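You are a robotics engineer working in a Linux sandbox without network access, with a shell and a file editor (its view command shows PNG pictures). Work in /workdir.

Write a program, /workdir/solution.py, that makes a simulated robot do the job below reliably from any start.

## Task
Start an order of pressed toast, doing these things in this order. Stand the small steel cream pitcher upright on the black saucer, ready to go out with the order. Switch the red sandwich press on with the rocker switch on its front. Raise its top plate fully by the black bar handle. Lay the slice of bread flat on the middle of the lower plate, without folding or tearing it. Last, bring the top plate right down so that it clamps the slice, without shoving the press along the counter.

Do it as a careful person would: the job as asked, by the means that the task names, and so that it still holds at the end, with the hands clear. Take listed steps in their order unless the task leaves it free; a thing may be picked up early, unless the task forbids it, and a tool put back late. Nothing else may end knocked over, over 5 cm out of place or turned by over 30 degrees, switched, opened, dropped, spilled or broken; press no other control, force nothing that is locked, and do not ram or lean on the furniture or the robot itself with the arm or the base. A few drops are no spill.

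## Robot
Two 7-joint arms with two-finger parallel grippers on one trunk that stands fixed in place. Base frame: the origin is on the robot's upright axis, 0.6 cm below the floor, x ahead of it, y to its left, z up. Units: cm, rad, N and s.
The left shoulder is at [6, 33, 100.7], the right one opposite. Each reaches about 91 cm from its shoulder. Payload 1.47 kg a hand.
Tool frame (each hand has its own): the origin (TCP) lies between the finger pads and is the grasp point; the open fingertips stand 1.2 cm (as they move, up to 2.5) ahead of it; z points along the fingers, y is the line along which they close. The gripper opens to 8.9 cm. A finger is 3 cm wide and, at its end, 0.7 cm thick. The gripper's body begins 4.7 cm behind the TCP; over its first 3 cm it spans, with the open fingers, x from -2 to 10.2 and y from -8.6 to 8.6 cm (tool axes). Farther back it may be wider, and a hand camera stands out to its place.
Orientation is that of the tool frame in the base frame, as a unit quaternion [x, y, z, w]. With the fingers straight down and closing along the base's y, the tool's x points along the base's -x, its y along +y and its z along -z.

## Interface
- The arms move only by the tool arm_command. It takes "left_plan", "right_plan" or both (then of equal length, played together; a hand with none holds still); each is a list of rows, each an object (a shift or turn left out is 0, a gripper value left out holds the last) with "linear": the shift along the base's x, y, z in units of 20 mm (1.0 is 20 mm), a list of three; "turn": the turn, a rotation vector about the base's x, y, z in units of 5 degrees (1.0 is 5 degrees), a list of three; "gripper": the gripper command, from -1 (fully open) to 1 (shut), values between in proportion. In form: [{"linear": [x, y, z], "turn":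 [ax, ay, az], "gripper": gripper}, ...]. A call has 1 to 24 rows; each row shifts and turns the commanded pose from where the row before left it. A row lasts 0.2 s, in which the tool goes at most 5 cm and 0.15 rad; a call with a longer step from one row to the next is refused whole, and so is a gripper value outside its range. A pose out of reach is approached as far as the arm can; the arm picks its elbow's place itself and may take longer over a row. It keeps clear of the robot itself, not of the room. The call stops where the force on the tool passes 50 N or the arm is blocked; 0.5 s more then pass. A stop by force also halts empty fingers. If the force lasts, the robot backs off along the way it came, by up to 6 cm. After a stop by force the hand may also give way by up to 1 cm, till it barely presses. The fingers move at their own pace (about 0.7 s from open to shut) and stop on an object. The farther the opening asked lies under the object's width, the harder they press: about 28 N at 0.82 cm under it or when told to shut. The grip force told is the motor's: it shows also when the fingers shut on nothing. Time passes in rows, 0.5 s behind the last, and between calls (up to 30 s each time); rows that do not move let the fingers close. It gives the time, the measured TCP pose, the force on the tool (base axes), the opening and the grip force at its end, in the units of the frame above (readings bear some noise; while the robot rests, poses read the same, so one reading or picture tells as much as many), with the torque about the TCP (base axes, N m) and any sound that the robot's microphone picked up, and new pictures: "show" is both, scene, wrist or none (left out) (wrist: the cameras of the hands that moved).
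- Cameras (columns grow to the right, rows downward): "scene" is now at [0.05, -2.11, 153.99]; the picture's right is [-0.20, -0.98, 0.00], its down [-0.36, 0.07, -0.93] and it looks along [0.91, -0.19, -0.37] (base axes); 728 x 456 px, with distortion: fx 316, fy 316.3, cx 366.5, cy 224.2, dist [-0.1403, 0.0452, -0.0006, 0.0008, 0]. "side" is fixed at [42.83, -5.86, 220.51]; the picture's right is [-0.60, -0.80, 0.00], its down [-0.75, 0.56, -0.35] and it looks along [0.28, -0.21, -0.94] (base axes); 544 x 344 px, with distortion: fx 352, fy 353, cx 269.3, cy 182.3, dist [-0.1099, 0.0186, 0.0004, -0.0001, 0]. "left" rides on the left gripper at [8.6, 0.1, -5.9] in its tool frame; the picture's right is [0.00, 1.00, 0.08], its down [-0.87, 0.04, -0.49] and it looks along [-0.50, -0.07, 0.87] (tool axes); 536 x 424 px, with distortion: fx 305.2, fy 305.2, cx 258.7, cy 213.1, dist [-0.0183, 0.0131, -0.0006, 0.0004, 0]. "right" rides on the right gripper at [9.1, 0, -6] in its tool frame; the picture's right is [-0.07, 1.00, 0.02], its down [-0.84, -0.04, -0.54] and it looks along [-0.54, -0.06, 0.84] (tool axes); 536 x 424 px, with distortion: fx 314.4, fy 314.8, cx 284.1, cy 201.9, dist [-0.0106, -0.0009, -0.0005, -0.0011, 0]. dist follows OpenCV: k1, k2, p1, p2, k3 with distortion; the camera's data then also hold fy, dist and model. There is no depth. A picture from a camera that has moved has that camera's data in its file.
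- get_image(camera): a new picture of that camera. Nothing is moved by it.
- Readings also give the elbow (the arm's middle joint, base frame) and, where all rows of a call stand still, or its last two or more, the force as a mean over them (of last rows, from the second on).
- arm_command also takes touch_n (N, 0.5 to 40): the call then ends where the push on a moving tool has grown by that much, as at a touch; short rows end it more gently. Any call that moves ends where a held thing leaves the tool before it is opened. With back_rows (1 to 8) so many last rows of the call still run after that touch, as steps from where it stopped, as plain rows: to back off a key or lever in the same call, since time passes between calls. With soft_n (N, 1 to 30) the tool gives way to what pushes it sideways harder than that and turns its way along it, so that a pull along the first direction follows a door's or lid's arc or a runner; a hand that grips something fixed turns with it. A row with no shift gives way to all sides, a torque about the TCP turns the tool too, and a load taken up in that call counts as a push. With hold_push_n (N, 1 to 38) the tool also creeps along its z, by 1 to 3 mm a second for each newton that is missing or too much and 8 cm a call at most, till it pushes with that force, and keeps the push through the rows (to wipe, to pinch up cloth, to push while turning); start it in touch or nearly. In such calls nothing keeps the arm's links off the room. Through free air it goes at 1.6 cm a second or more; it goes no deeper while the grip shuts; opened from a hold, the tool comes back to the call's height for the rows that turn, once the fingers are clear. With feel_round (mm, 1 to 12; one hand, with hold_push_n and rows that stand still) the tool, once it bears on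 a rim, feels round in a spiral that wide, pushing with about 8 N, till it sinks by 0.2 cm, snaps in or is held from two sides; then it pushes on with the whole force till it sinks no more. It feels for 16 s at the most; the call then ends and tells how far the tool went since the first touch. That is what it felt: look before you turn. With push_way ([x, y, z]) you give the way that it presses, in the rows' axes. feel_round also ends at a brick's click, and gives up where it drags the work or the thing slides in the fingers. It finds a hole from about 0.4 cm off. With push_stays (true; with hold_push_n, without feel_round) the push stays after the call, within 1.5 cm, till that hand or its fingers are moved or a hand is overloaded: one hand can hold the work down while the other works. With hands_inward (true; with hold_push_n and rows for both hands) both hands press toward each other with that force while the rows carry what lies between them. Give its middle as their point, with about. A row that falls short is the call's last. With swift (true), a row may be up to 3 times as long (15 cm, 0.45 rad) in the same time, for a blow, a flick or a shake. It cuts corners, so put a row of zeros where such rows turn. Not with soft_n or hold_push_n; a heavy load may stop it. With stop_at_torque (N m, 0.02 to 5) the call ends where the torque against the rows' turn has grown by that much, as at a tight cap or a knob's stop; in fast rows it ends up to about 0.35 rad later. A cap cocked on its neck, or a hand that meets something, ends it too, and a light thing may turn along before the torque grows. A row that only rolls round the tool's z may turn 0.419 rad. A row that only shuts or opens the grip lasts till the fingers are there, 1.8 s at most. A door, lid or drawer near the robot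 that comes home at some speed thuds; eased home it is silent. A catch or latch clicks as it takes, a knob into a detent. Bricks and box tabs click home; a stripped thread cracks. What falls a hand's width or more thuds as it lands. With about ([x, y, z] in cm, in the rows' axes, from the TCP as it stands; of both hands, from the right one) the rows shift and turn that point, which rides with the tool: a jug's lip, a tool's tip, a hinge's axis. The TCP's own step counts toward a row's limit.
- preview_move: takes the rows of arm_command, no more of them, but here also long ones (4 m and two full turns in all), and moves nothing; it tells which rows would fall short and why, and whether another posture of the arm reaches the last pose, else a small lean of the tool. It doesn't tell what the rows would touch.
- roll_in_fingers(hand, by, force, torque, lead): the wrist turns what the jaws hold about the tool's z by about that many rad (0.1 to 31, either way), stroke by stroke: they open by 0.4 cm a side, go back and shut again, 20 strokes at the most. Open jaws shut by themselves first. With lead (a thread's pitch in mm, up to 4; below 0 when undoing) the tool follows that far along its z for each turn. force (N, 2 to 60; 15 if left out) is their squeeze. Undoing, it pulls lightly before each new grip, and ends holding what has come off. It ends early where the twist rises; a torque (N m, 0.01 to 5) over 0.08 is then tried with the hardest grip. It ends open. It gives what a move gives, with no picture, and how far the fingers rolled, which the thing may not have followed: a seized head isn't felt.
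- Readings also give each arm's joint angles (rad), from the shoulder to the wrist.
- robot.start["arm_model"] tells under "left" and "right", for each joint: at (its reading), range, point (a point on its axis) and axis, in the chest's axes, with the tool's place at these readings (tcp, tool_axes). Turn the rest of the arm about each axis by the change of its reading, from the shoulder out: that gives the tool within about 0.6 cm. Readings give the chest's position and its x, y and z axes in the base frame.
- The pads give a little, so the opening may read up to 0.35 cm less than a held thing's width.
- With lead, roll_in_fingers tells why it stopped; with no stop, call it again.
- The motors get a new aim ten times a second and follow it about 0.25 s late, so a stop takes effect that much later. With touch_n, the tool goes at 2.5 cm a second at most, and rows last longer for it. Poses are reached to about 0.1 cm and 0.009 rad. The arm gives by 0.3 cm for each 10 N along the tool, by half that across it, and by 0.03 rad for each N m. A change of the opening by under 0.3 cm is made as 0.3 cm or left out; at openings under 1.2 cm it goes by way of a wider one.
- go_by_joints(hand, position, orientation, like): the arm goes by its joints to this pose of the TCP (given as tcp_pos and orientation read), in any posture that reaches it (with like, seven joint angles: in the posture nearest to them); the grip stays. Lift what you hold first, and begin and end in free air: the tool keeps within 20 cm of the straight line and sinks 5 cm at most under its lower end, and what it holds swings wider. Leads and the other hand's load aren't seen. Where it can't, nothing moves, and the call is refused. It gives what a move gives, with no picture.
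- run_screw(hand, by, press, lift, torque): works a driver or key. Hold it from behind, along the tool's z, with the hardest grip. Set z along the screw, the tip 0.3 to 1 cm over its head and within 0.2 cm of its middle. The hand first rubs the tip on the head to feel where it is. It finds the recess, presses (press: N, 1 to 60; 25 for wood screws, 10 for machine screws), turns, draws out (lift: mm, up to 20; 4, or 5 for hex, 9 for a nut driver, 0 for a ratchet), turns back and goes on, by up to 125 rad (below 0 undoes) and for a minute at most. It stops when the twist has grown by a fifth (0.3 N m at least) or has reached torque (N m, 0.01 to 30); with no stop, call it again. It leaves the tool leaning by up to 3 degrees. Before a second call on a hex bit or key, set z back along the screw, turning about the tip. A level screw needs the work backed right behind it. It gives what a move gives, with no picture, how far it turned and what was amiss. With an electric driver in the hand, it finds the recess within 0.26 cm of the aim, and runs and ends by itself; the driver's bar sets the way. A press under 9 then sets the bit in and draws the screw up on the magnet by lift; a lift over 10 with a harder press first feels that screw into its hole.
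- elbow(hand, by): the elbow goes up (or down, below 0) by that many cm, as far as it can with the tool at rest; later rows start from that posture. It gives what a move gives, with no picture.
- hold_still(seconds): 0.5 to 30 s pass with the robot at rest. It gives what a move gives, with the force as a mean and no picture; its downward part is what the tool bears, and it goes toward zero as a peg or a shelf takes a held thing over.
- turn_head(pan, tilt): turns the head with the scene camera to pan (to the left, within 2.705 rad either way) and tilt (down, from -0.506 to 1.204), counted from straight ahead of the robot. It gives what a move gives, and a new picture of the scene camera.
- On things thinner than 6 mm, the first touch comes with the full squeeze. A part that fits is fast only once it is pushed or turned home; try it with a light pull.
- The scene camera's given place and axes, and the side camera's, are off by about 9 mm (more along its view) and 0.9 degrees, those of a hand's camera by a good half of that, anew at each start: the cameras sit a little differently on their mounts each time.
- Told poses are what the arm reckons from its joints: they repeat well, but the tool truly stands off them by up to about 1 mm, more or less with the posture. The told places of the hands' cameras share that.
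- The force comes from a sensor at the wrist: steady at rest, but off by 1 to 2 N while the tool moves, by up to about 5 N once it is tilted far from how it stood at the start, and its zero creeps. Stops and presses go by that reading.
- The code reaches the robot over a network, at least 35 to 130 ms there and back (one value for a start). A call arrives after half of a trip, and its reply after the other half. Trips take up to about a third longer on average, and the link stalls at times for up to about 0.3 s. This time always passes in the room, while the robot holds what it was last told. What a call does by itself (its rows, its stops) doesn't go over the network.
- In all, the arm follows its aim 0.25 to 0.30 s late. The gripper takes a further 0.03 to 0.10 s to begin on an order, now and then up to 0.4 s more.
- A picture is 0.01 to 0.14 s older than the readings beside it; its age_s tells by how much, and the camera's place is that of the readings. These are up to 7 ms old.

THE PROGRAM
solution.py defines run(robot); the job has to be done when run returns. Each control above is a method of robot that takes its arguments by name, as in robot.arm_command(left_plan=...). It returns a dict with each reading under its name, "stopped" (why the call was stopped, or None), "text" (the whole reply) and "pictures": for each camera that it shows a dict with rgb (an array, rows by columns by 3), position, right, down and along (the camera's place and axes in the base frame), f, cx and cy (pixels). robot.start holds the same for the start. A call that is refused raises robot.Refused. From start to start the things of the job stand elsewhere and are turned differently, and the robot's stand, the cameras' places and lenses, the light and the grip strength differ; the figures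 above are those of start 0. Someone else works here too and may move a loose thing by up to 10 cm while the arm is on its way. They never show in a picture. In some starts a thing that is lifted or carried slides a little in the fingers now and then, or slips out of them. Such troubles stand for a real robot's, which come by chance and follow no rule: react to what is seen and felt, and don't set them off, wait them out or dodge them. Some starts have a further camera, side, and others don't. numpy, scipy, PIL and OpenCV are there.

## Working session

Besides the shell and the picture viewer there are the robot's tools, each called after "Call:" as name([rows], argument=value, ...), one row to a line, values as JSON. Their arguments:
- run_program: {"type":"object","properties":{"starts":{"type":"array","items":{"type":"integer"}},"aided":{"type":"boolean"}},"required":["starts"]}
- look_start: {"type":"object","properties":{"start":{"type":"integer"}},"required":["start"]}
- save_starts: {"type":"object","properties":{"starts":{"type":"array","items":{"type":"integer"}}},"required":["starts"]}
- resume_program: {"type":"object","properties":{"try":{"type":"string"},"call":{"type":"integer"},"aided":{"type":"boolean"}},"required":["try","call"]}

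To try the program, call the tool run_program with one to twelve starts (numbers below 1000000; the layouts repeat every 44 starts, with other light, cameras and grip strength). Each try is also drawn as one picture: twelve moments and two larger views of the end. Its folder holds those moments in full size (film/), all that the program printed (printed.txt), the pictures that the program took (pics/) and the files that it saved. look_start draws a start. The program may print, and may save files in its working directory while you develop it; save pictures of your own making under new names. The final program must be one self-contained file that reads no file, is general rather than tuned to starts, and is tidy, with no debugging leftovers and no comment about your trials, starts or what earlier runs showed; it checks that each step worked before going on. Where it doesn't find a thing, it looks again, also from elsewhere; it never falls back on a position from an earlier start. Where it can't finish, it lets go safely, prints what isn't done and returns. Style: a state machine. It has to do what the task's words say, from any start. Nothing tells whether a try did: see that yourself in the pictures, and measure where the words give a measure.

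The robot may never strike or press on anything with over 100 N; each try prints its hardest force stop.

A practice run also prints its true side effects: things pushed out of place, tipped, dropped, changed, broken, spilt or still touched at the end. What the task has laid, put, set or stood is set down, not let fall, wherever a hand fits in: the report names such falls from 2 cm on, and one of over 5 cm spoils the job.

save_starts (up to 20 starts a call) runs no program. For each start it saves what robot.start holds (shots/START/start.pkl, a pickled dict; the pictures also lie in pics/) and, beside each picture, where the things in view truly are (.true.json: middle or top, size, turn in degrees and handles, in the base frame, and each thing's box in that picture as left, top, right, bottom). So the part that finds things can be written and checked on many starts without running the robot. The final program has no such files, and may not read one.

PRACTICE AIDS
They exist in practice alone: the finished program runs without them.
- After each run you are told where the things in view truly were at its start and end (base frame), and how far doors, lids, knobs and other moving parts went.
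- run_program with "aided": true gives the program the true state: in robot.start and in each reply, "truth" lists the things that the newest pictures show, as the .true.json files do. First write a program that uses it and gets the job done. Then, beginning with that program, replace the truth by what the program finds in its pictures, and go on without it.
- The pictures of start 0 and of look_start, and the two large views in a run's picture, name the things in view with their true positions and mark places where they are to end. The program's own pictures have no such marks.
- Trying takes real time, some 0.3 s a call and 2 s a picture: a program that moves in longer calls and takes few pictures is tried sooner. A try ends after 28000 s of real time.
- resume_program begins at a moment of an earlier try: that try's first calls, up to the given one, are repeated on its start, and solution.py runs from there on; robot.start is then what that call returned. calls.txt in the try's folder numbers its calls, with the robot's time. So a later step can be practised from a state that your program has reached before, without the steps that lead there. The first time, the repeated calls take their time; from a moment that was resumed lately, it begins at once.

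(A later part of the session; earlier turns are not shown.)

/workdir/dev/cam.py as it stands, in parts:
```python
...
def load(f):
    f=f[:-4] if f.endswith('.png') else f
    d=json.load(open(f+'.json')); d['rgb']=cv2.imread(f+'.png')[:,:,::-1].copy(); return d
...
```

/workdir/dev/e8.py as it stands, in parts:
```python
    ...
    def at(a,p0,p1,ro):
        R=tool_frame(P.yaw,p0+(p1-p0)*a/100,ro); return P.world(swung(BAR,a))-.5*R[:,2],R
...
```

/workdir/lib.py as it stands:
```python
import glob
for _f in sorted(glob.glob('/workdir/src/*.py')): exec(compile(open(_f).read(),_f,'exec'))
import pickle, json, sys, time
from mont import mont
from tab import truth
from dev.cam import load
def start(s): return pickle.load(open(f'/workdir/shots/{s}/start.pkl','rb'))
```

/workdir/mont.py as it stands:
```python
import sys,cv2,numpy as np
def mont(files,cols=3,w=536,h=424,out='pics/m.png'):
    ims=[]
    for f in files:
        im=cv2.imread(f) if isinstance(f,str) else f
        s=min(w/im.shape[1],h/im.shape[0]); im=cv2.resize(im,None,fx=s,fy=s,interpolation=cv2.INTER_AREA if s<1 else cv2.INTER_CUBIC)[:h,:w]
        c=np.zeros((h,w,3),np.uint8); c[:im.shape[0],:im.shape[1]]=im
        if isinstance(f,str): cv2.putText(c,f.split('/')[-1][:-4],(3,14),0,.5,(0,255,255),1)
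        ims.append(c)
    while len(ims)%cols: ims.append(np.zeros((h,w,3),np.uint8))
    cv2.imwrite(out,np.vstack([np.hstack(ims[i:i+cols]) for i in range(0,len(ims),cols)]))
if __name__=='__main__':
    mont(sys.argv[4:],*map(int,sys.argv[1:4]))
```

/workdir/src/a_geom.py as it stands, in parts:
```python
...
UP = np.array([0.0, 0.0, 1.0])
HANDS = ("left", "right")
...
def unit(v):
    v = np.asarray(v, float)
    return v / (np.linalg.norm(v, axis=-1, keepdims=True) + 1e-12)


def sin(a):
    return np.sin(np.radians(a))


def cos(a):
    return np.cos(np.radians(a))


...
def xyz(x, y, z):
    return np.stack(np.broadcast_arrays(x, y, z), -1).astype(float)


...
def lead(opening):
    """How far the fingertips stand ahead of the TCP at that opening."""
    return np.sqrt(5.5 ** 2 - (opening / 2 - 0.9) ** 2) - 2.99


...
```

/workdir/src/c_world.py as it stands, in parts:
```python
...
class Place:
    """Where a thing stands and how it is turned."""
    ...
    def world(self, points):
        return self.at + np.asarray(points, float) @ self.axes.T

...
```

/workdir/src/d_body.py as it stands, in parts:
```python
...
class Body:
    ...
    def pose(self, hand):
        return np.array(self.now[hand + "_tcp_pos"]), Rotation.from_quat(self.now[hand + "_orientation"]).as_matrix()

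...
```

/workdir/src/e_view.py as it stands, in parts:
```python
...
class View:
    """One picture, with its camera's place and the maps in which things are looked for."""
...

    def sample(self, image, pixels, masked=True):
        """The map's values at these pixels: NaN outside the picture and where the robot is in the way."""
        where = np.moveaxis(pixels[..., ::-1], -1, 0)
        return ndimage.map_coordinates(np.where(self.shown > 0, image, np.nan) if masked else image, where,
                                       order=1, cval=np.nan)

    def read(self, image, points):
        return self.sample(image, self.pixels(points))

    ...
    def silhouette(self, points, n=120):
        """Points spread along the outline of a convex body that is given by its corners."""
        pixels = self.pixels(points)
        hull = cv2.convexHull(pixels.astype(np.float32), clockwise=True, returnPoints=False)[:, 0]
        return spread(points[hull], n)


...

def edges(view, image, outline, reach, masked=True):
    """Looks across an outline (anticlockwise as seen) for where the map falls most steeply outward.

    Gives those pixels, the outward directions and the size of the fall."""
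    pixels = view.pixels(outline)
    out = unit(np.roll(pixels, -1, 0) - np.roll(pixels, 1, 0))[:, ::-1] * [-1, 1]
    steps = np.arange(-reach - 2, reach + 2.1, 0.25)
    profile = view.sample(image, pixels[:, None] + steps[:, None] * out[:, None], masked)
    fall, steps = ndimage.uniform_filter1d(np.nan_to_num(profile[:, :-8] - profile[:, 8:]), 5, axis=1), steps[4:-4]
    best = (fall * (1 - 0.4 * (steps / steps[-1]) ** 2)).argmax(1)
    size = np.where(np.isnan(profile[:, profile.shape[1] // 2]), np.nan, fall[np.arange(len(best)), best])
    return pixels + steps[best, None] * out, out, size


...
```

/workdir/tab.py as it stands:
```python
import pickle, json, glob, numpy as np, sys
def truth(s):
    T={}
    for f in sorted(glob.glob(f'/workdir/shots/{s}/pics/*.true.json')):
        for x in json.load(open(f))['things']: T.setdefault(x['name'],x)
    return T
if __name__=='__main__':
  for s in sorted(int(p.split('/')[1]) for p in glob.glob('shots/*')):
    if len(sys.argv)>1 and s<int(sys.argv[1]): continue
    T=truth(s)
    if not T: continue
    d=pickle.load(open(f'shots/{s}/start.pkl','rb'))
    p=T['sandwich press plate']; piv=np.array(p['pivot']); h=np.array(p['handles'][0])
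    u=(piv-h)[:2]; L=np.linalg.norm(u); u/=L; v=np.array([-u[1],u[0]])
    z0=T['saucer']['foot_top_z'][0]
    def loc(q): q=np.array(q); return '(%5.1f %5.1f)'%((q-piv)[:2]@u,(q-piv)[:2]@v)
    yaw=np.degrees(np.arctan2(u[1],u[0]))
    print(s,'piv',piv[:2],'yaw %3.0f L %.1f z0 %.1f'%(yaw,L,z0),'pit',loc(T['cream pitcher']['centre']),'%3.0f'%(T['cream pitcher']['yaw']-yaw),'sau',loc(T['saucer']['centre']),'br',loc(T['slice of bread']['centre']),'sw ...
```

View /workdir/pics/m.png

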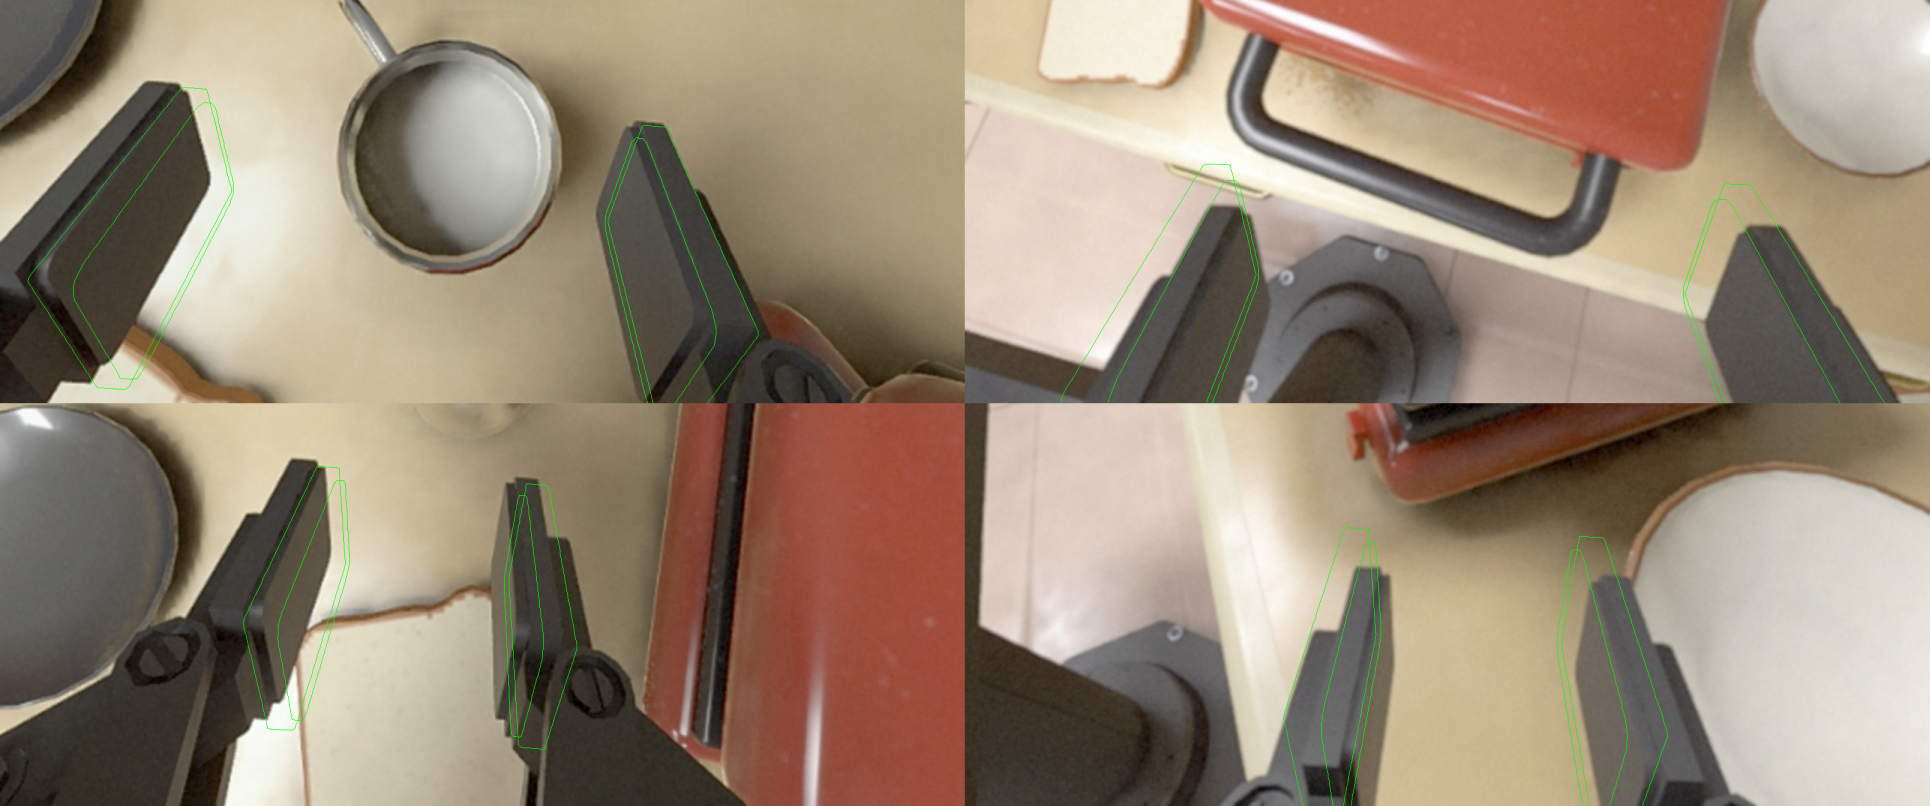

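```bash
cd /workdir && python3 - <<'EOF'
s=open('src/e_view.py').read()
s=s[:s.index('def edges(')]+'''def edges(view, image, outline, reach):
    """Looks across an outline (anticlockwise as seen) for where the map falls most steeply outward.

    Gives those pixels, the outward directions and the size of the fall (NaN where it is hidden)."""
    pixels = view.pixels(outline)
    out = unit(np.gradient(pixels, axis=0))[:, ::-1] * [-1, 1]
    steps = np.arange(-reach - 1, reach + 1.1, 0.25)
    profile = view.sample(image, pixels[:, None] + steps[:, None] * out[:, None])
    fall, steps = ndimage.uniform_filter1d(np.nan_to_num(profile[:, :-8] - profile[:, 8:]), 5, axis=1), steps[4:-4]
    best = (fall * (1 - 0.3 * (steps / (reach + 2)) ** 2)).argmax(1)
    size = np.where(np.isnan(profile[:, profile.shape[1] // 2]), np.nan, fall[np.arange(len(best)), best])
    return pixels + steps[best, None] * out, out, size


def fit(view, guess, outlines, reaches, loose=(3, 3, 0, 0)):
    """Shifts and turns a place, as loosely as told for x, y, z and yaw, till its outlines lie on edges.

    An outline is (map, least fall, points in the place's frame). The place that is given back
    bears a score: the share of the outlines that was found, where a hidden stretch counts as half missed."""
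    prior = values = np.r_[guess.at, guess.yaw]
    stiffness = np.maximum(loose, 1e-4) ** -2.0
    points = np.vstack([outline[2] for outline in outlines])
    least = np.concatenate([np.full(len(outline[2]), outline[1]) for outline in outlines])

    def misses(v):
        return ((view.pixels(Place(v[:3], v[3]).world(points)) - found) * out).sum(1)

    for reach in reaches:
        place = Place(values[:3], values[3])
        found, out, fall = map(np.concatenate, zip(*(edges(view, image, place.world(line), reach)
                                                     for image, _, line in outlines)))
        trust = np.clip(2 * np.nan_to_num(fall) / least - 1, 0, 1)
        for _ in range(3):
            miss = misses(values)
            J = np.column_stack([(misses(values + step) - miss) / 0.01 for step in 0.01 * np.eye(4)])
            weighted = J.T * trust / (1 + (miss / (0.5 * reach)) ** 2) ** 2 / 4
            values = values - np.linalg.solve(weighted @ J + np.diag(stiffness),
                                              weighted @ miss + stiffness * (values - prior))
    place = Place(values[:3], values[3])
    place.score = (trust * np.exp(-(misses(values) / 1.5) ** 2)).sum() / (len(fall) - np.isnan(fall).sum() / 2)
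    return place


def contrast(view, image, spots, inner, outer, scale):
    """For each spot, how well the map is higher at the inner points than at their outer partners."""
    rise = view.read(image, spots[:, None] + inner) - view.read(image, spots[:, None] + outer)
    return np.nansum(np.tanh(rise / scale), 1) / (rise.shape[1] - np.isnan(rise).sum(1) / 2)


def peaks(spots, scores, n, apart):
    """The indices of the best few spots that lie that far apart."""
    scores, best = scores.copy(), []
    while len(best) < n and np.isfinite(scores).any():
        best.append(scores.argmax())
        scores[np.linalg.norm(spots - spots[best[-1]], axis=1) < apart] = -np.inf
    return best


def grid(xs, ys, step):
    return xyz(*np.meshgrid(np.arange(*xs, step), np.arange(*ys, step)), 0).reshape(-1, 3)


def finger_shift(view, pose, opening):
    """Where a hand's camera sees its own fingers, against where they are: the error of its told place."""
    tip, y = lead(opening), opening / 2
    pad = [(x, y, tip - back) for x, back in ((1.2, 0.1), (1.41, 0.19), (1.5, 0.4), (1.5, 3.6))]
    plate = [(1.6, y + out, tip - back) for out in (0.15, 0.65) for back in (0, 3.6)]
    finger = np.vstack([pad, plate, np.multiply(pad + plate, [-1, 1, 1])])
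    fingers = [pose[0] + (finger * [1, side, 1]) @ pose[1].T for side in (1, -1)]
    lines = [view.silhouette(corners, 60) for corners in fingers]
    points = np.vstack(lines)
    out = 0.15 * unit(np.cross(points - view.at, np.vstack([np.gradient(line, axis=0) for line in lines])))
    spots = np.vstack([grid((-1.5, 1.5), (-1.5, 1.5), 0.12) + z * UP for z in np.arange(-1.2, 1.3, 0.4)]) @ view.axes
    place = Place(spots[contrast(view, view.dark, spots, points - out, points + out, 0.5).argmax()])
    for reaches in ((6, 4), (3, 2)):
        outlines = [(view.dark, 0.2, view.silhouette(corners + place.at, 100) - place.at) for corners in fingers]
        place = fit(view, place, outlines, reaches, (1, 1, 1, 0))
    return place

'''
s=s.replace('''    def sample(self, image, pixels, masked=True):''','''    def sample(self, image, pixels):''').replace('''np.where(self.shown > 0, image, np.nan) if masked else image, where,
                                       order=1, cval=np.nan)''','''np.where(self.shown > 0, image, np.nan), where, order=1, cval=np.nan)''')
open('src/e_view.py','w').write(s)
EOF
cat > t.py <<'EOF'
from lib import *
import glob
np.set_printoptions(precision=2,suppress=True,linewidth=170)
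for h in HANDS:
  for f in sorted(glob.glob(f'runs/*/v*_{h}_*')):
    p=pickle.load(open(f,'rb')); v=View(p); t=time.time(); pl=finger_shift(v,p['pose'],p['opening']); print(f[5:],p['opening'],pl.at@p['pose'][1],round(pl.score,2),round(time.time()-t,2))
EOF
python3 t.py
```

```text
005_start11/v01_left_pit.pkl 8.89 [ 0.47 -0.39 -0.06] 0.61 0.16
005_start11/v02_left_pit.pkl 4.0 [ 0.58 -0.38 -0.63] 0.43 0.12
005_start11/v03_left_pressside.pkl 8.83 [ 0.51 -0.35 -0.18] 0.59 0.12
005_start11/v04_left_pre.pkl 8.83 [ 0.5  -0.35 -0.21] 0.58 0.12
005_start11/v05_left_at.pkl 8.89 [ 0.46 -0.38 -0.13] 0.44 0.12
005_start11/v06_left_over.pkl 7.01 [ 0.72 -0.29 -0.54] 0.27 0.12
005_start11/v07_left_set.pkl 8.89 [ 0.49 -0.39 -0.15] 0.57 0.11
007_start11/v01_left_edge.pkl 3.01 [ 0.54 -0.37 -0.5 ] 0.48 0.11
007_start11/v02_left_dragged.pkl 4.48 [ 0.55 -0.41 -0.53] 0.4 0.12
007_start11/v03_left_pre.pkl 3.01 [ 0.5  -0.4  -0.56] 0.54 0.11
007_start11/v04_left_under.pkl 3.01 [ 1.54 -0.17 -0.96] 0.37 0.12
007_start11/v05_left_shut.pkl 0.9 [ 0.62 -0.36 -0.57] 0.33 0.11
007_start11/v06_left_up.pkl 0.83 [ 0.83 -0.3  -0.78] 0.28 0.12
009_start11/v01_left_laid.pkl 2.18 [ 0.63 -0.35 -0.6 ] 0.38 0.11
005_start11/v08_right_press.pkl 8.89 [-0.3   0.35 -0.47] 0.49 0.11
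005_start11/v09_right_press.pkl 4.03 [ 0.53  0.18 -1.26] 0.27 0.11
005_start11/v10_right_press.pkl 4.03 [-0.32  0.37 -0.71] 0.48 0.13
005_start11/v11_right_sw.pkl 0.0 [-0.57  0.42 -0.46] 0.18 0.12
005_start11/v12_right_sw.pkl 0.0 [-0.1   0.41 -0.96] 0.16 0.12
005_start11/v13_right_swon.pkl 0.0 [-0.62  0.44 -0.45] 0.18 0.12
005_start11/v14_right_on.pkl 0.0 [-0.    0.41 -1.07] 0.24 0.12
005_start11/v15_right_on.pkl 0.0 [-0.75  1.59 -1.06] 0.19 0.12
006_start11/v01_right_bar.pkl 4.22 [-1.15  0.33 -0.37] 0.34 0.12
006_start11/v02_right_cage.pkl 2.72 [-0.19  0.34 -0.92] 0.4 0.12
006_start11/v03_right_top.pkl 2.18 [-1.43  1.16  0.45] 0.29 0.12
006_start11/v04_right_top.pkl 3.23 [ 0.73  0.16 -1.32] 0.39 0.12
006_start11/v05_right_plate.pkl 8.89 [-0.32  0.35 -0.46] 0.45 0.12
006_start11/v07_right_plate.pkl 8.89 [-0.25  0.41 -0.5 ] 0.47 0.11
010_start11/v01_right_bar.pkl 4.19 [ 0.5   0.21 -1.1 ] 0.27 0.12
010_start11/v02_right_shut.pkl 4.16 [ 0.45  0.44 -0.97] 0.23 0.12
```

```bash
cd /workdir && cat > t.py <<'EOF'
from lib import *
import glob
np.set_printoptions(precision=2,suppress=True,linewidth=170)
def finger_parts(w):
    tip, y = lead(w), w / 2
    pad = [(x, y, tip - back) for x, back in ((1.2, 0.1), (1.41, 0.19), (1.5, 0.4), (1.5, 3.6))]
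    plate = [(1.6, y + out, tip - back) for out in (0.15, 0.65) for back in (0, 3.6)]
    finger = np.vstack([pad, plate, np.multiply(pad + plate, [-1, 1, 1])])
    return [finger,finger*[1,-1,1]]
ims=[]
for f in ['005_start11/v04','005_start11/v02','007_start11/v03','005_start11/v10']:
    p=pickle.load(open(glob.glob('runs/'+f+'*')[0],'rb')); v=View(p); pos,R=p['pose']; k=3; pl=finger_shift(v,p['pose'],p['opening'])
    im=cv2.resize((255*(p['rgb'][:,:,::-1]/255.)**.6).astype(np.uint8),None,fx=k,fy=k,interpolation=cv2.INTER_CUBIC)
    for P in finger_parts(p['opening']):
        o=v.silhouette(pos+pl.at+P@R.T,200); cv2.polylines(im,[((v.pixels(o)+.5)*k).astype(np.int32)],True,(0,255,0))
    ims.append(im[210*k:410*k,20*k:450*k])
mont(ims,2,960,446)
A=[]
for s in range(20):
    if s==1: continue
    d=start(s)
    for h in HANDS:
        pose=np.array(d[h+'_tcp_pos']),Rotation.from_quat(d[h+'_orientation']).as_matrix()
        pl=finger_shift(View(d['pictures'][h]),pose,d[h+'_opening']); A.append(np.r_[pl.at@pose[1],pl.score])
A=np.array(A); print(A.reshape(-1,8)); B=A[A[:,3]>.4]; print(len(B),B.mean(0),B.std(0))
EOF
python3 t.py
```

```text
[[ 0.16 -0.2   0.6   0.42 -0.17  0.47  0.55  0.44]
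 [ 0.05 -0.35 -0.72  0.49 -0.09  0.53 -0.14  0.33]
 [ 0.15 -0.45  0.03  0.52  0.06  0.15 -0.02  0.33]
 [ 0.18 -0.   -0.26  0.4   0.67 -0.03 -0.51  0.46]
 [ 0.36 -0.18 -0.82  0.5  -0.45  0.35  1.16  0.51]
 [-0.66 -0.4   0.6   0.49 -0.25  0.08 -0.03  0.26]
 [ 0.07  0.38  0.14  0.5  -0.35 -0.33 -0.44  0.31]
 [ 0.33  0.3  -0.38  0.45  0.4   0.07 -0.66  0.47]
 [ 0.29  0.11 -0.23  0.47  0.33  0.42 -0.59  0.47]
 [ 0.49 -0.12 -0.54  0.55  0.18 -0.36 -0.76  0.27]
 [ 0.45 -0.36 -0.13  0.59 -0.72  0.66 -0.08  0.25]
 [ 0.04  0.13  0.05  0.5  -0.08  0.16  0.79  0.42]
 [ 0.02 -0.35 -0.52  0.45  0.11  0.64 -0.87  0.27]
 [ 0.16 -0.14 -1.02  0.43  1.03  0.28 -0.97  0.44]
 [-0.54 -0.4  -0.19  0.46  0.28 -0.94 -0.91  0.41]
 [ 0.4   0.9  -1.22  0.48  0.04 -0.16 -0.07  0.37]
 [ 0.08 -0.16 -0.39  0.44  0.26  0.47 -0.27  0.24]
 [ 0.05  0.09  0.31  0.5  -0.03 -0.08 -0.76  0.43]
 [-0.4   0.23 -0.06  0.51 -1.07 -0.41  0.69  0.43]]
29 [ 0.09 -0.02 -0.21  0.47] [0.41 0.36 0.6  0.04]
```

View /workdir/pics/m.png

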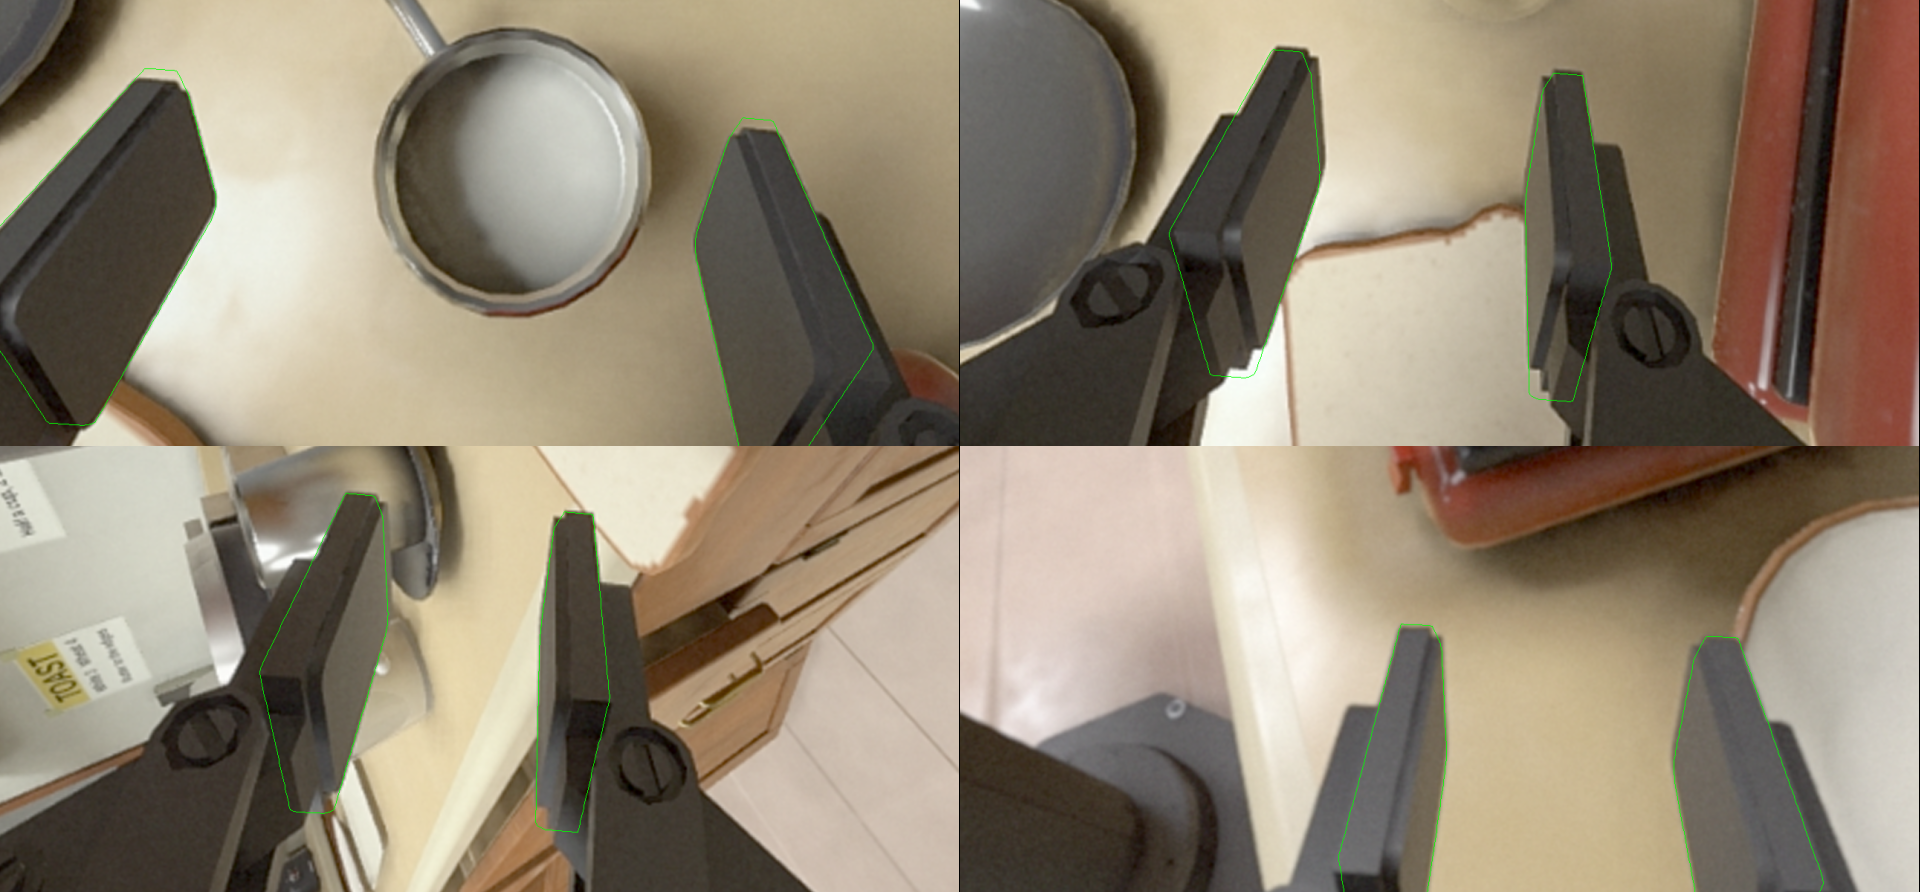

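```bash
cd /workdir && cat > ff.py <<'EOF'
from lib import *
import glob
from scipy.optimize import least_squares
np.set_printoptions(precision=3,suppress=True,linewidth=170)
names='padx pady0 pady1 padtip padr padlen platex platey ribx riby ribstart platelen leadk'.split()
m0=np.array([1.5,0,.2,.1,.2,3.6,1.5,.68,1.0,1.1,1.6,3.6,0])
def parts(w,m):
    px,y0,y1,pt,pr,pl,qx,qy,rx,ry,rs,ql,lk=m; tip=lead(w); tip+=lk*(2.5-tip); y=w/2
    c=[(px-pr+pr*sin(a),pt+pr-pr*cos(a)) for a in(0,45,90)]+[(px-pr+pr*sin(a),pl-pr+pr*cos(a)) for a in(0,45,90)]
    P=[[(a*x,y+o,tip-b) for a in(1,-1) for o in(y0,y1) for x,b in c],
       [(a*qx,y+o,tip-b) for a in(1,-1) for o in(y1,qy) for b in(0,ql)],
       [(a*rx,y+o,tip-b) for a in(1,-1) for o in(qy,ry) for b in(rs,4.2)]]
    return [np.array(p)*[1,s,1] for s in(1,-1) for p in P]
def sd(v,Ps,pts):
    D=[]
    for P in Ps:
        px=v.pixels(P); h=px[cv2.convexHull(px.astype(np.float32),clockwise=True,returnPoints=False)[:,0]]
        n=unit(np.roll(h,-1,0)-h)[:,::-1]*[-1,1]; D.append((pts@n.T-(h*n).sum(1)).max(1))
    return np.min(D,0)
data=[]
for s in range(20):
    if s==1: continue
    d=start(s)
    for h in HANDS: data.append(((s,h),d['pictures'][h],(np.array(d[h+'_tcp_pos']),Rotation.from_quat(d[h+'_orientation']).as_matrix()),d[h+'_opening']))
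for f in ['005_start11/v01','005_start11/v02','005_start11/v04','007_start11/v01','007_start11/v02','007_start11/v03','005_start11/v08','005_start11/v10','005_start11/v14','005_start11/v11','006_start11/v07']:
    f=glob.glob('runs/'+f+'*')[0]; p=pickle.load(open(f,'rb')); data.append(((11,'left' if 'left' in f else 'right'),p,p['pose'],p['opening']))
D=[]; S={}
for key,p,pose,w in data:
    v=View(p); pl=finger_shift(v,pose,w)
    if pl.score<.4 and (key[0]!=11 or 'pose' not in p): continue
    S.setdefault(key,pl.at@pose[1]); v.at=(v.at-pose[0])@pose[1]; v.axes=v.axes@pose[1]; D.append((key,v,w))
m=m0.copy()
for reach in(6,4,3,3):
    E=[]
    for key,v,w in D:
        Ps=[P+S[key] for P in parts(w,m)]; pts=[]
        for P in Ps:
            o=v.silhouette(P,100); f,n,sz=edges(v,v.dark,o,reach); ok=(sd(v,Ps,v.pixels(o))>-.3)&(sz>.3)&((o[:,2]-S[key][2]>lead(w)-3)|(np.abs(o[:,1]-S[key][1])<w/2+.3)); pts.append(f[ok])
        E.append(np.vstack(pts))
    keys=list(S)
    def res(x): return np.concatenate([sd(v,[P+x[len(m)+3*keys.index(k):][:3] for P in parts(w,x[:len(m)])],e) for (k,v,w),e in zip(D,E)]+[(x[:len(m)]-m0)*3])
    sp=np.zeros((sum(map(len,E))+len(m),len(m)+3*len(keys))); sp[:,:len(m)]=1; i=0
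    for (k,v,w),e in zip(D,E): j=len(m)+3*keys.index(k); sp[i:i+len(e),j:j+3]=1; i+=len(e)
    r=least_squares(res,np.r_[m,np.concatenate([S[k] for k in keys])],loss='cauchy',f_scale=.7,jac_sparsity=sp,max_nfev=25)
    m=r.x[:len(m)]; S={k:r.x[len(m)+3*i:][:3] for i,k in enumerate(keys)}
    A=np.array(list(S.values())); print(dict(zip(names,m.round(2).tolist())),np.median(np.abs(r.fun)),A.mean(0),A.std(0),S[11,'left'],S[11,'right'])
EOF
time python3 ff.py
```

```text
{'padx': 1.48, 'pady0': 0.0, 'pady1': 0.25, 'padtip': 0.07, 'padr': 0.22, 'padlen': 3.61, 'platex': 1.49, 'platey': 0.72, 'ribx': 1.03, 'riby': 1.18, 'ribstart': 1.57, 'platelen': 3.6, 'leadk': -0.03} 0.4701456224219669 [ 0.076 -0.01  -0.215] [0.412 0.364 0.592] [ 0.474 -0.384 -0.168] [-0.289  0.373 -0.483]
{'padx': 1.49, 'pady0': 0.01, 'pady1': 0.25, 'padtip': 0.02, 'padr': 0.22, 'padlen': 3.62, 'platex': 1.44, 'platey': 0.75, 'ribx': 1.01, 'riby': 1.19, 'ribstart': 1.55, 'platelen': 3.6, 'leadk': -0.05} 0.4605659894708083 [ 0.074 -0.01  -0.216] [0.412 0.365 0.591] [ 0.466 -0.383 -0.184] [-0.289  0.375 -0.489]
{'padx': 1.48, 'pady0': 0.01, 'pady1': 0.25, 'padtip': 0.03, 'padr': 0.24, 'padlen': 3.63, 'platex': 1.43, 'platey': 0.76, 'ribx': 1.0, 'riby': 1.2, 'ribstart': 1.5, 'platelen': 3.6, 'leadk': -0.05} 0.451938060919602 [ 0.072 -0.011 -0.217] [0.413 0.365 0.59 ] [ 0.471 -0.383 -0.187] [-0.29   0.373 -0.495]
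{'padx': 1.49, 'pady0': 0.01, 'pady1': 0.26, 'padtip': 0.02, 'padr': 0.24, 'padlen': 3.64, 'platex': 1.43, 'platey': 0.76, 'ribx': 0.98, 'riby': 1.22, 'ribstart': 1.48, 'platelen': 3.6, 'leadk': -0.05} 0.449986826613042 [ 0.071 -0.011 -0.218] [0.413 0.365 0.589] [ 0.472 -0.383 -0.186] [-0.29   0.371 -0.496]
real	0m45.720s
user	0m44.177s
sys	0m1.197s
```

```bash
cd /workdir && python3 - <<'EOF'
s=open('ff.py').read()
i=s.index('    def res(x)')
s=s[:i]+'''    x=np.r_[m,np.concatenate([S[k] for k in keys])]; M=len(m)
    for it in range(4):
        H=np.zeros((len(x),len(x))); g=np.zeros(len(x)); R=[]
        for (k,v,w),e in zip(D,E):
            idx=np.r_[:M,M+3*keys.index(k)+np.arange(3)]; y=x[idx]
            f=lambda y: sd(v,[P+y[M:] for P in parts(w,y[:M])],e)
            r=f(y); J=np.column_stack([(f(y+d)-r)/.003 for d in .003*np.eye(M+3)]); W=1/(1+(r/1.)**2)*(3 if w<8 else 1); R.append(np.median(np.abs(r)))
            H[np.ix_(idx,idx)]+=(J.T*W)@J; g[idx]+=(J.T*W)@r
        H[:M,:M]+=100*np.eye(M); g[:M]+=100*(x[:M]-m0); x-=np.linalg.solve(H+1e-3*np.eye(len(x)),g)
    m=x[:M]; S={k:x[M+3*i:][:3] for i,k in enumerate(keys)}
    A=np.array(list(S.values())); print(dict(zip(names,m.round(2).tolist())),np.mean(R),A.mean(0),A.std(0),S[11,'left'],S[11,'right'])
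print(np.array(R[-11:]))
ims=[]
for key,v,w in [D[i] for i in(-9,-10,-4,-3)]:
    k=3; im=cv2.resize((255*(v.rgb[:,:,::-1]/255.)**.6).astype(np.uint8),None,fx=k,fy=k,interpolation=cv2.INTER_CUBIC)
    for P in parts(w,m): cv2.polylines(im,[((v.pixels(v.silhouette(P+S[key],200))+.5)*k).astype(np.int32)],True,(0,255,0))
    ims.append(im[210*k:410*k,20*k:450*k])
mont(ims,2,900,420)
'''
open('ff.py','w').write(s)
EOF
time python3 ff.py
```

```text
{'padx': 1.48, 'pady0': -0.0, 'pady1': 0.11, 'padtip': -0.13, 'padr': 0.28, 'padlen': 3.51, 'platex': 1.59, 'platey': 0.64, 'ribx': 0.87, 'riby': 1.28, 'ribstart': 1.05, 'platelen': 3.36, 'leadk': 0.03} 0.46168557925245163 [ 0.083 -0.011 -0.489] [0.407 0.363 0.58 ] [ 0.516 -0.382 -0.451] [-0.284  0.362 -0.749]
{'padx': 1.49, 'pady0': -0.01, 'pady1': 0.1, 'padtip': -0.16, 'padr': 0.3, 'padlen': 3.48, 'platex': 1.59, 'platey': 0.62, 'ribx': 0.84, 'riby': 1.29, 'ribstart': 0.93, 'platelen': 3.36, 'leadk': 0.05} 0.43069405368892894 [ 0.108 -0.012 -0.541] [0.405 0.362 0.577] [ 0.544 -0.379 -0.506] [-0.253  0.36  -0.796]
{'padx': 1.48, 'pady0': -0.01, 'pady1': 0.12, 'padtip': -0.15, 'padr': 0.3, 'padlen': 3.51, 'platex': 1.59, 'platey': 0.62, 'ribx': 0.85, 'riby': 1.28, 'ribstart': 0.93, 'platelen': 3.38, 'leadk': 0.05} 0.4219702457915018 [ 0.106 -0.012 -0.538] [0.405 0.362 0.576] [ 0.544 -0.378 -0.505] [-0.254  0.36  -0.795]
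{'padx': 1.48, 'pady0': -0.01, 'pady1': 0.13, 'padtip': -0.15, 'padr': 0.3, 'padlen': 3.51, 'platex': 1.6, 'platey': 0.62, 'ribx': 0.84, 'riby': 1.29, 'ribstart': 0.93, 'platelen': 3.4, 'leadk': 0.05} 0.42141910753725326 [ 0.105 -0.012 -0.535] [0.405 0.362 0.576] [ 0.542 -0.378 -0.504] [-0.257  0.36  -0.794]
[0.753 0.268 0.752 0.266 0.762 0.525 0.25  0.274 0.467 0.717 0.978]
real	0m13.737s
user	0m12.923s
sys	0m0.961s
```

View /workdir/pics/m.png

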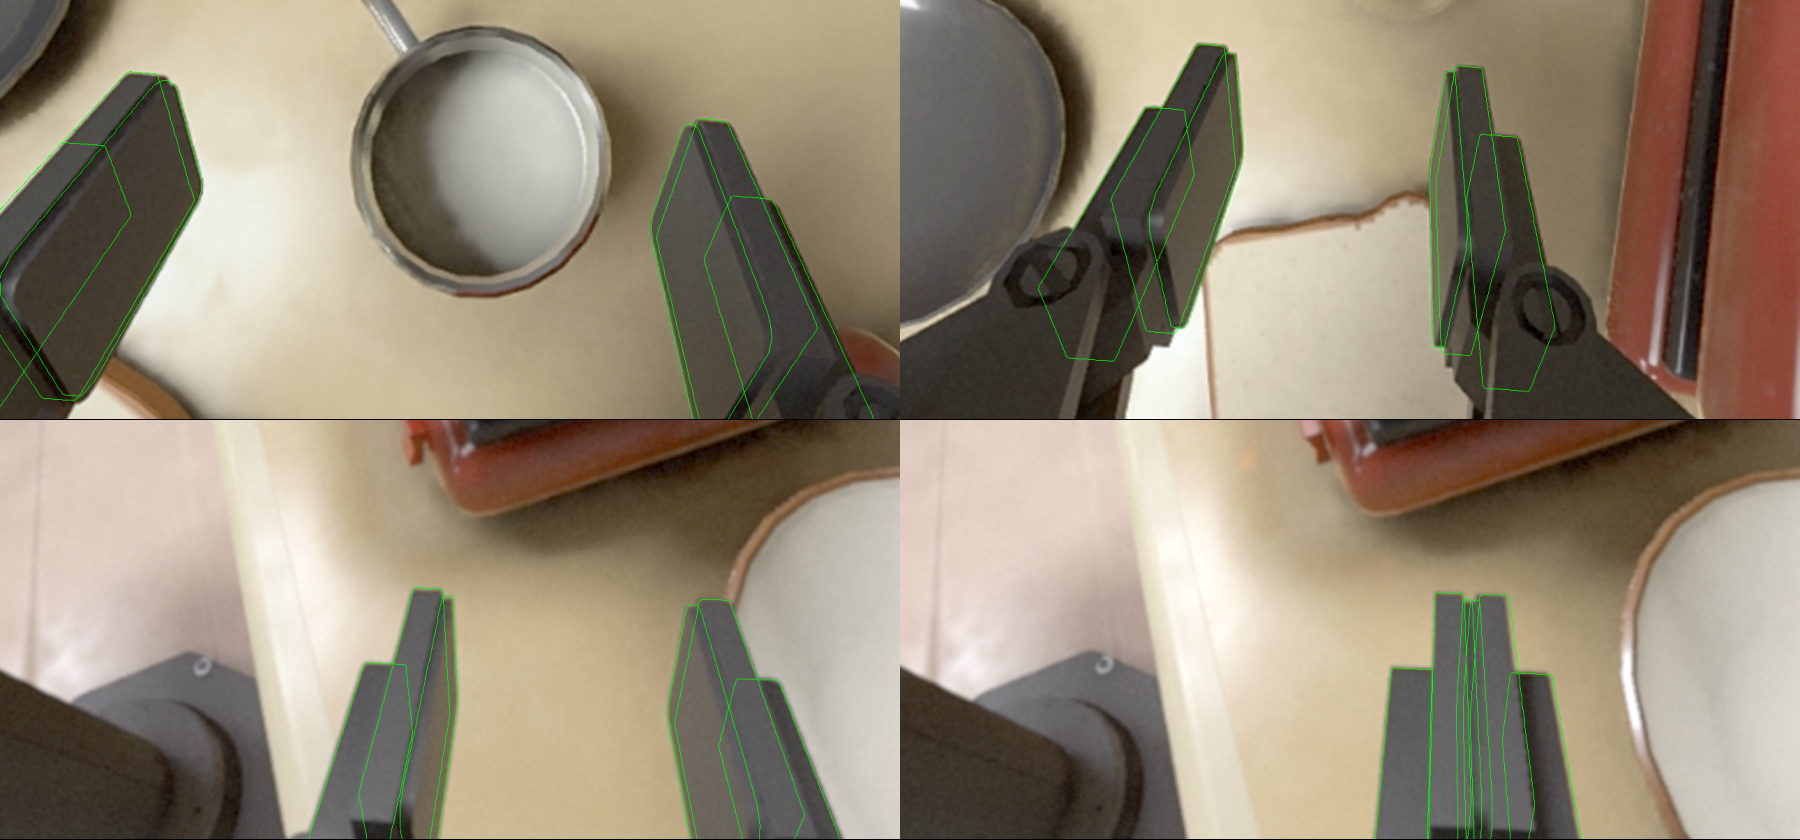

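```bash
cd /workdir && cat > he.py <<'EOF'
from lib import *
import glob
from dev.cam import Cam
from scipy.optimize import least_squares
np.set_printoptions(precision=3,suppress=True,linewidth=170)
sift=cv2.SIFT_create(3000,contrastThreshold=.015)
for h in HANDS:
    P=[load(f) for f in sorted(glob.glob(f'runs/0[01]*_start11/pics/*_{h}.png'))]
    C=[Cam(p) for p in P]; F=[]
    for p in P:
        g=cv2.resize(cv2.cvtColor(p['rgb'],cv2.COLOR_RGB2GRAY),None,fx=1,fy=1); k,d=sift.detectAndCompute(g,None); F.append((np.array([x.pt for x in k])-.25,d))
    M=[]
    for i in range(len(P)):
        for j in range(i):
            b=C[i].c-C[j].c
            if np.linalg.norm(b)<4: continue
            mm=[m for m,n in cv2.BFMatcher().knnMatch(F[i][1],F[j][1],k=2) if m.distance<.72*n.distance]
            if len(mm)<6: continue
            a=unit(C[i].ray(F[i][0][[m.queryIdx for m in mm]])); c=unit(C[j].ray(F[j][0][[m.trainIdx for m in mm]]))
            e=np.cross(a,c)@unit(b); ok=(np.abs(e)<.04)&(np.linalg.norm(a@C[i].A.T-c@C[j].A.T,axis=1)>.02)
            if ok.sum()>=6: M+=[(i,j,*(x@C[i].A.T),*(y@C[j].A.T)) for x,y in zip(a[ok],c[ok])]
    M=np.array(M); I,J=M[:,0].astype(int),M[:,1].astype(int); A=np.array([c.A for c in C]); c0=np.array([c.c for c in C])
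    def res(x):
        R=Rotation.from_rotvec(np.radians(x[3:])).as_matrix(); c=c0+x[:3]@A
        a=np.einsum('ni,nij->nj',M[:,2:5]@R.T,A[I]); b=np.einsum('ni,nij->nj',M[:,5:8]@R.T,A[J]); t=unit(c[I]-c[J])
        return 300*(np.cross(a,b)*t).sum(1)/np.sqrt((np.cross(a,t)**2).sum(1)+(np.cross(b,t)**2).sum(1))
    x=np.zeros(6)
    for s in(4,2,1,.5): r=least_squares(res,x,loss='cauchy',f_scale=s); x=r.x
    d=start(11); Rt=Rotation.from_quat(d[h+'_orientation']).as_matrix(); At=Cam(d['pictures'][h]).A@Rt
    print(h,len(P),len(M),np.median(np.abs(r.fun)),'t tool',x[:3]@At,'rot',x[3:],'sd',np.sqrt(np.diag(np.linalg.inv(r.jac.T@r.jac)))*.5)
    ct=(Cam(d['pictures'][h]).c-d[h+'_tcp_pos'])@Rt; R=Rotation.from_rotvec(np.radians(x[3:])).as_matrix(); p=np.array([.5,0,.8])
    print(' apparent shift',ct+(R.T@(At@(p-ct-x[:3]@At)))@At-p)
EOF
time python3 he.py
```

```text
left 38 1198 0.752745956825286 t tool [-0.308  0.144  0.132] rot [-0.515  0.624 -0.088] sd [0.017 0.017 0.028 0.025 0.026 0.036]
 apparent shift [ 0.37  -0.267 -0.076]
right 21 884 0.42320788962113975 t tool [ 0.402 -0.401  0.433] rot [0.133 0.162 0.111] sd [0.029 0.029 0.099 0.045 0.047 0.093]
 apparent shift [-0.416  0.384 -0.451]
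real	0m5.851s
user	0m8.899s
sys	0m0.392s
```

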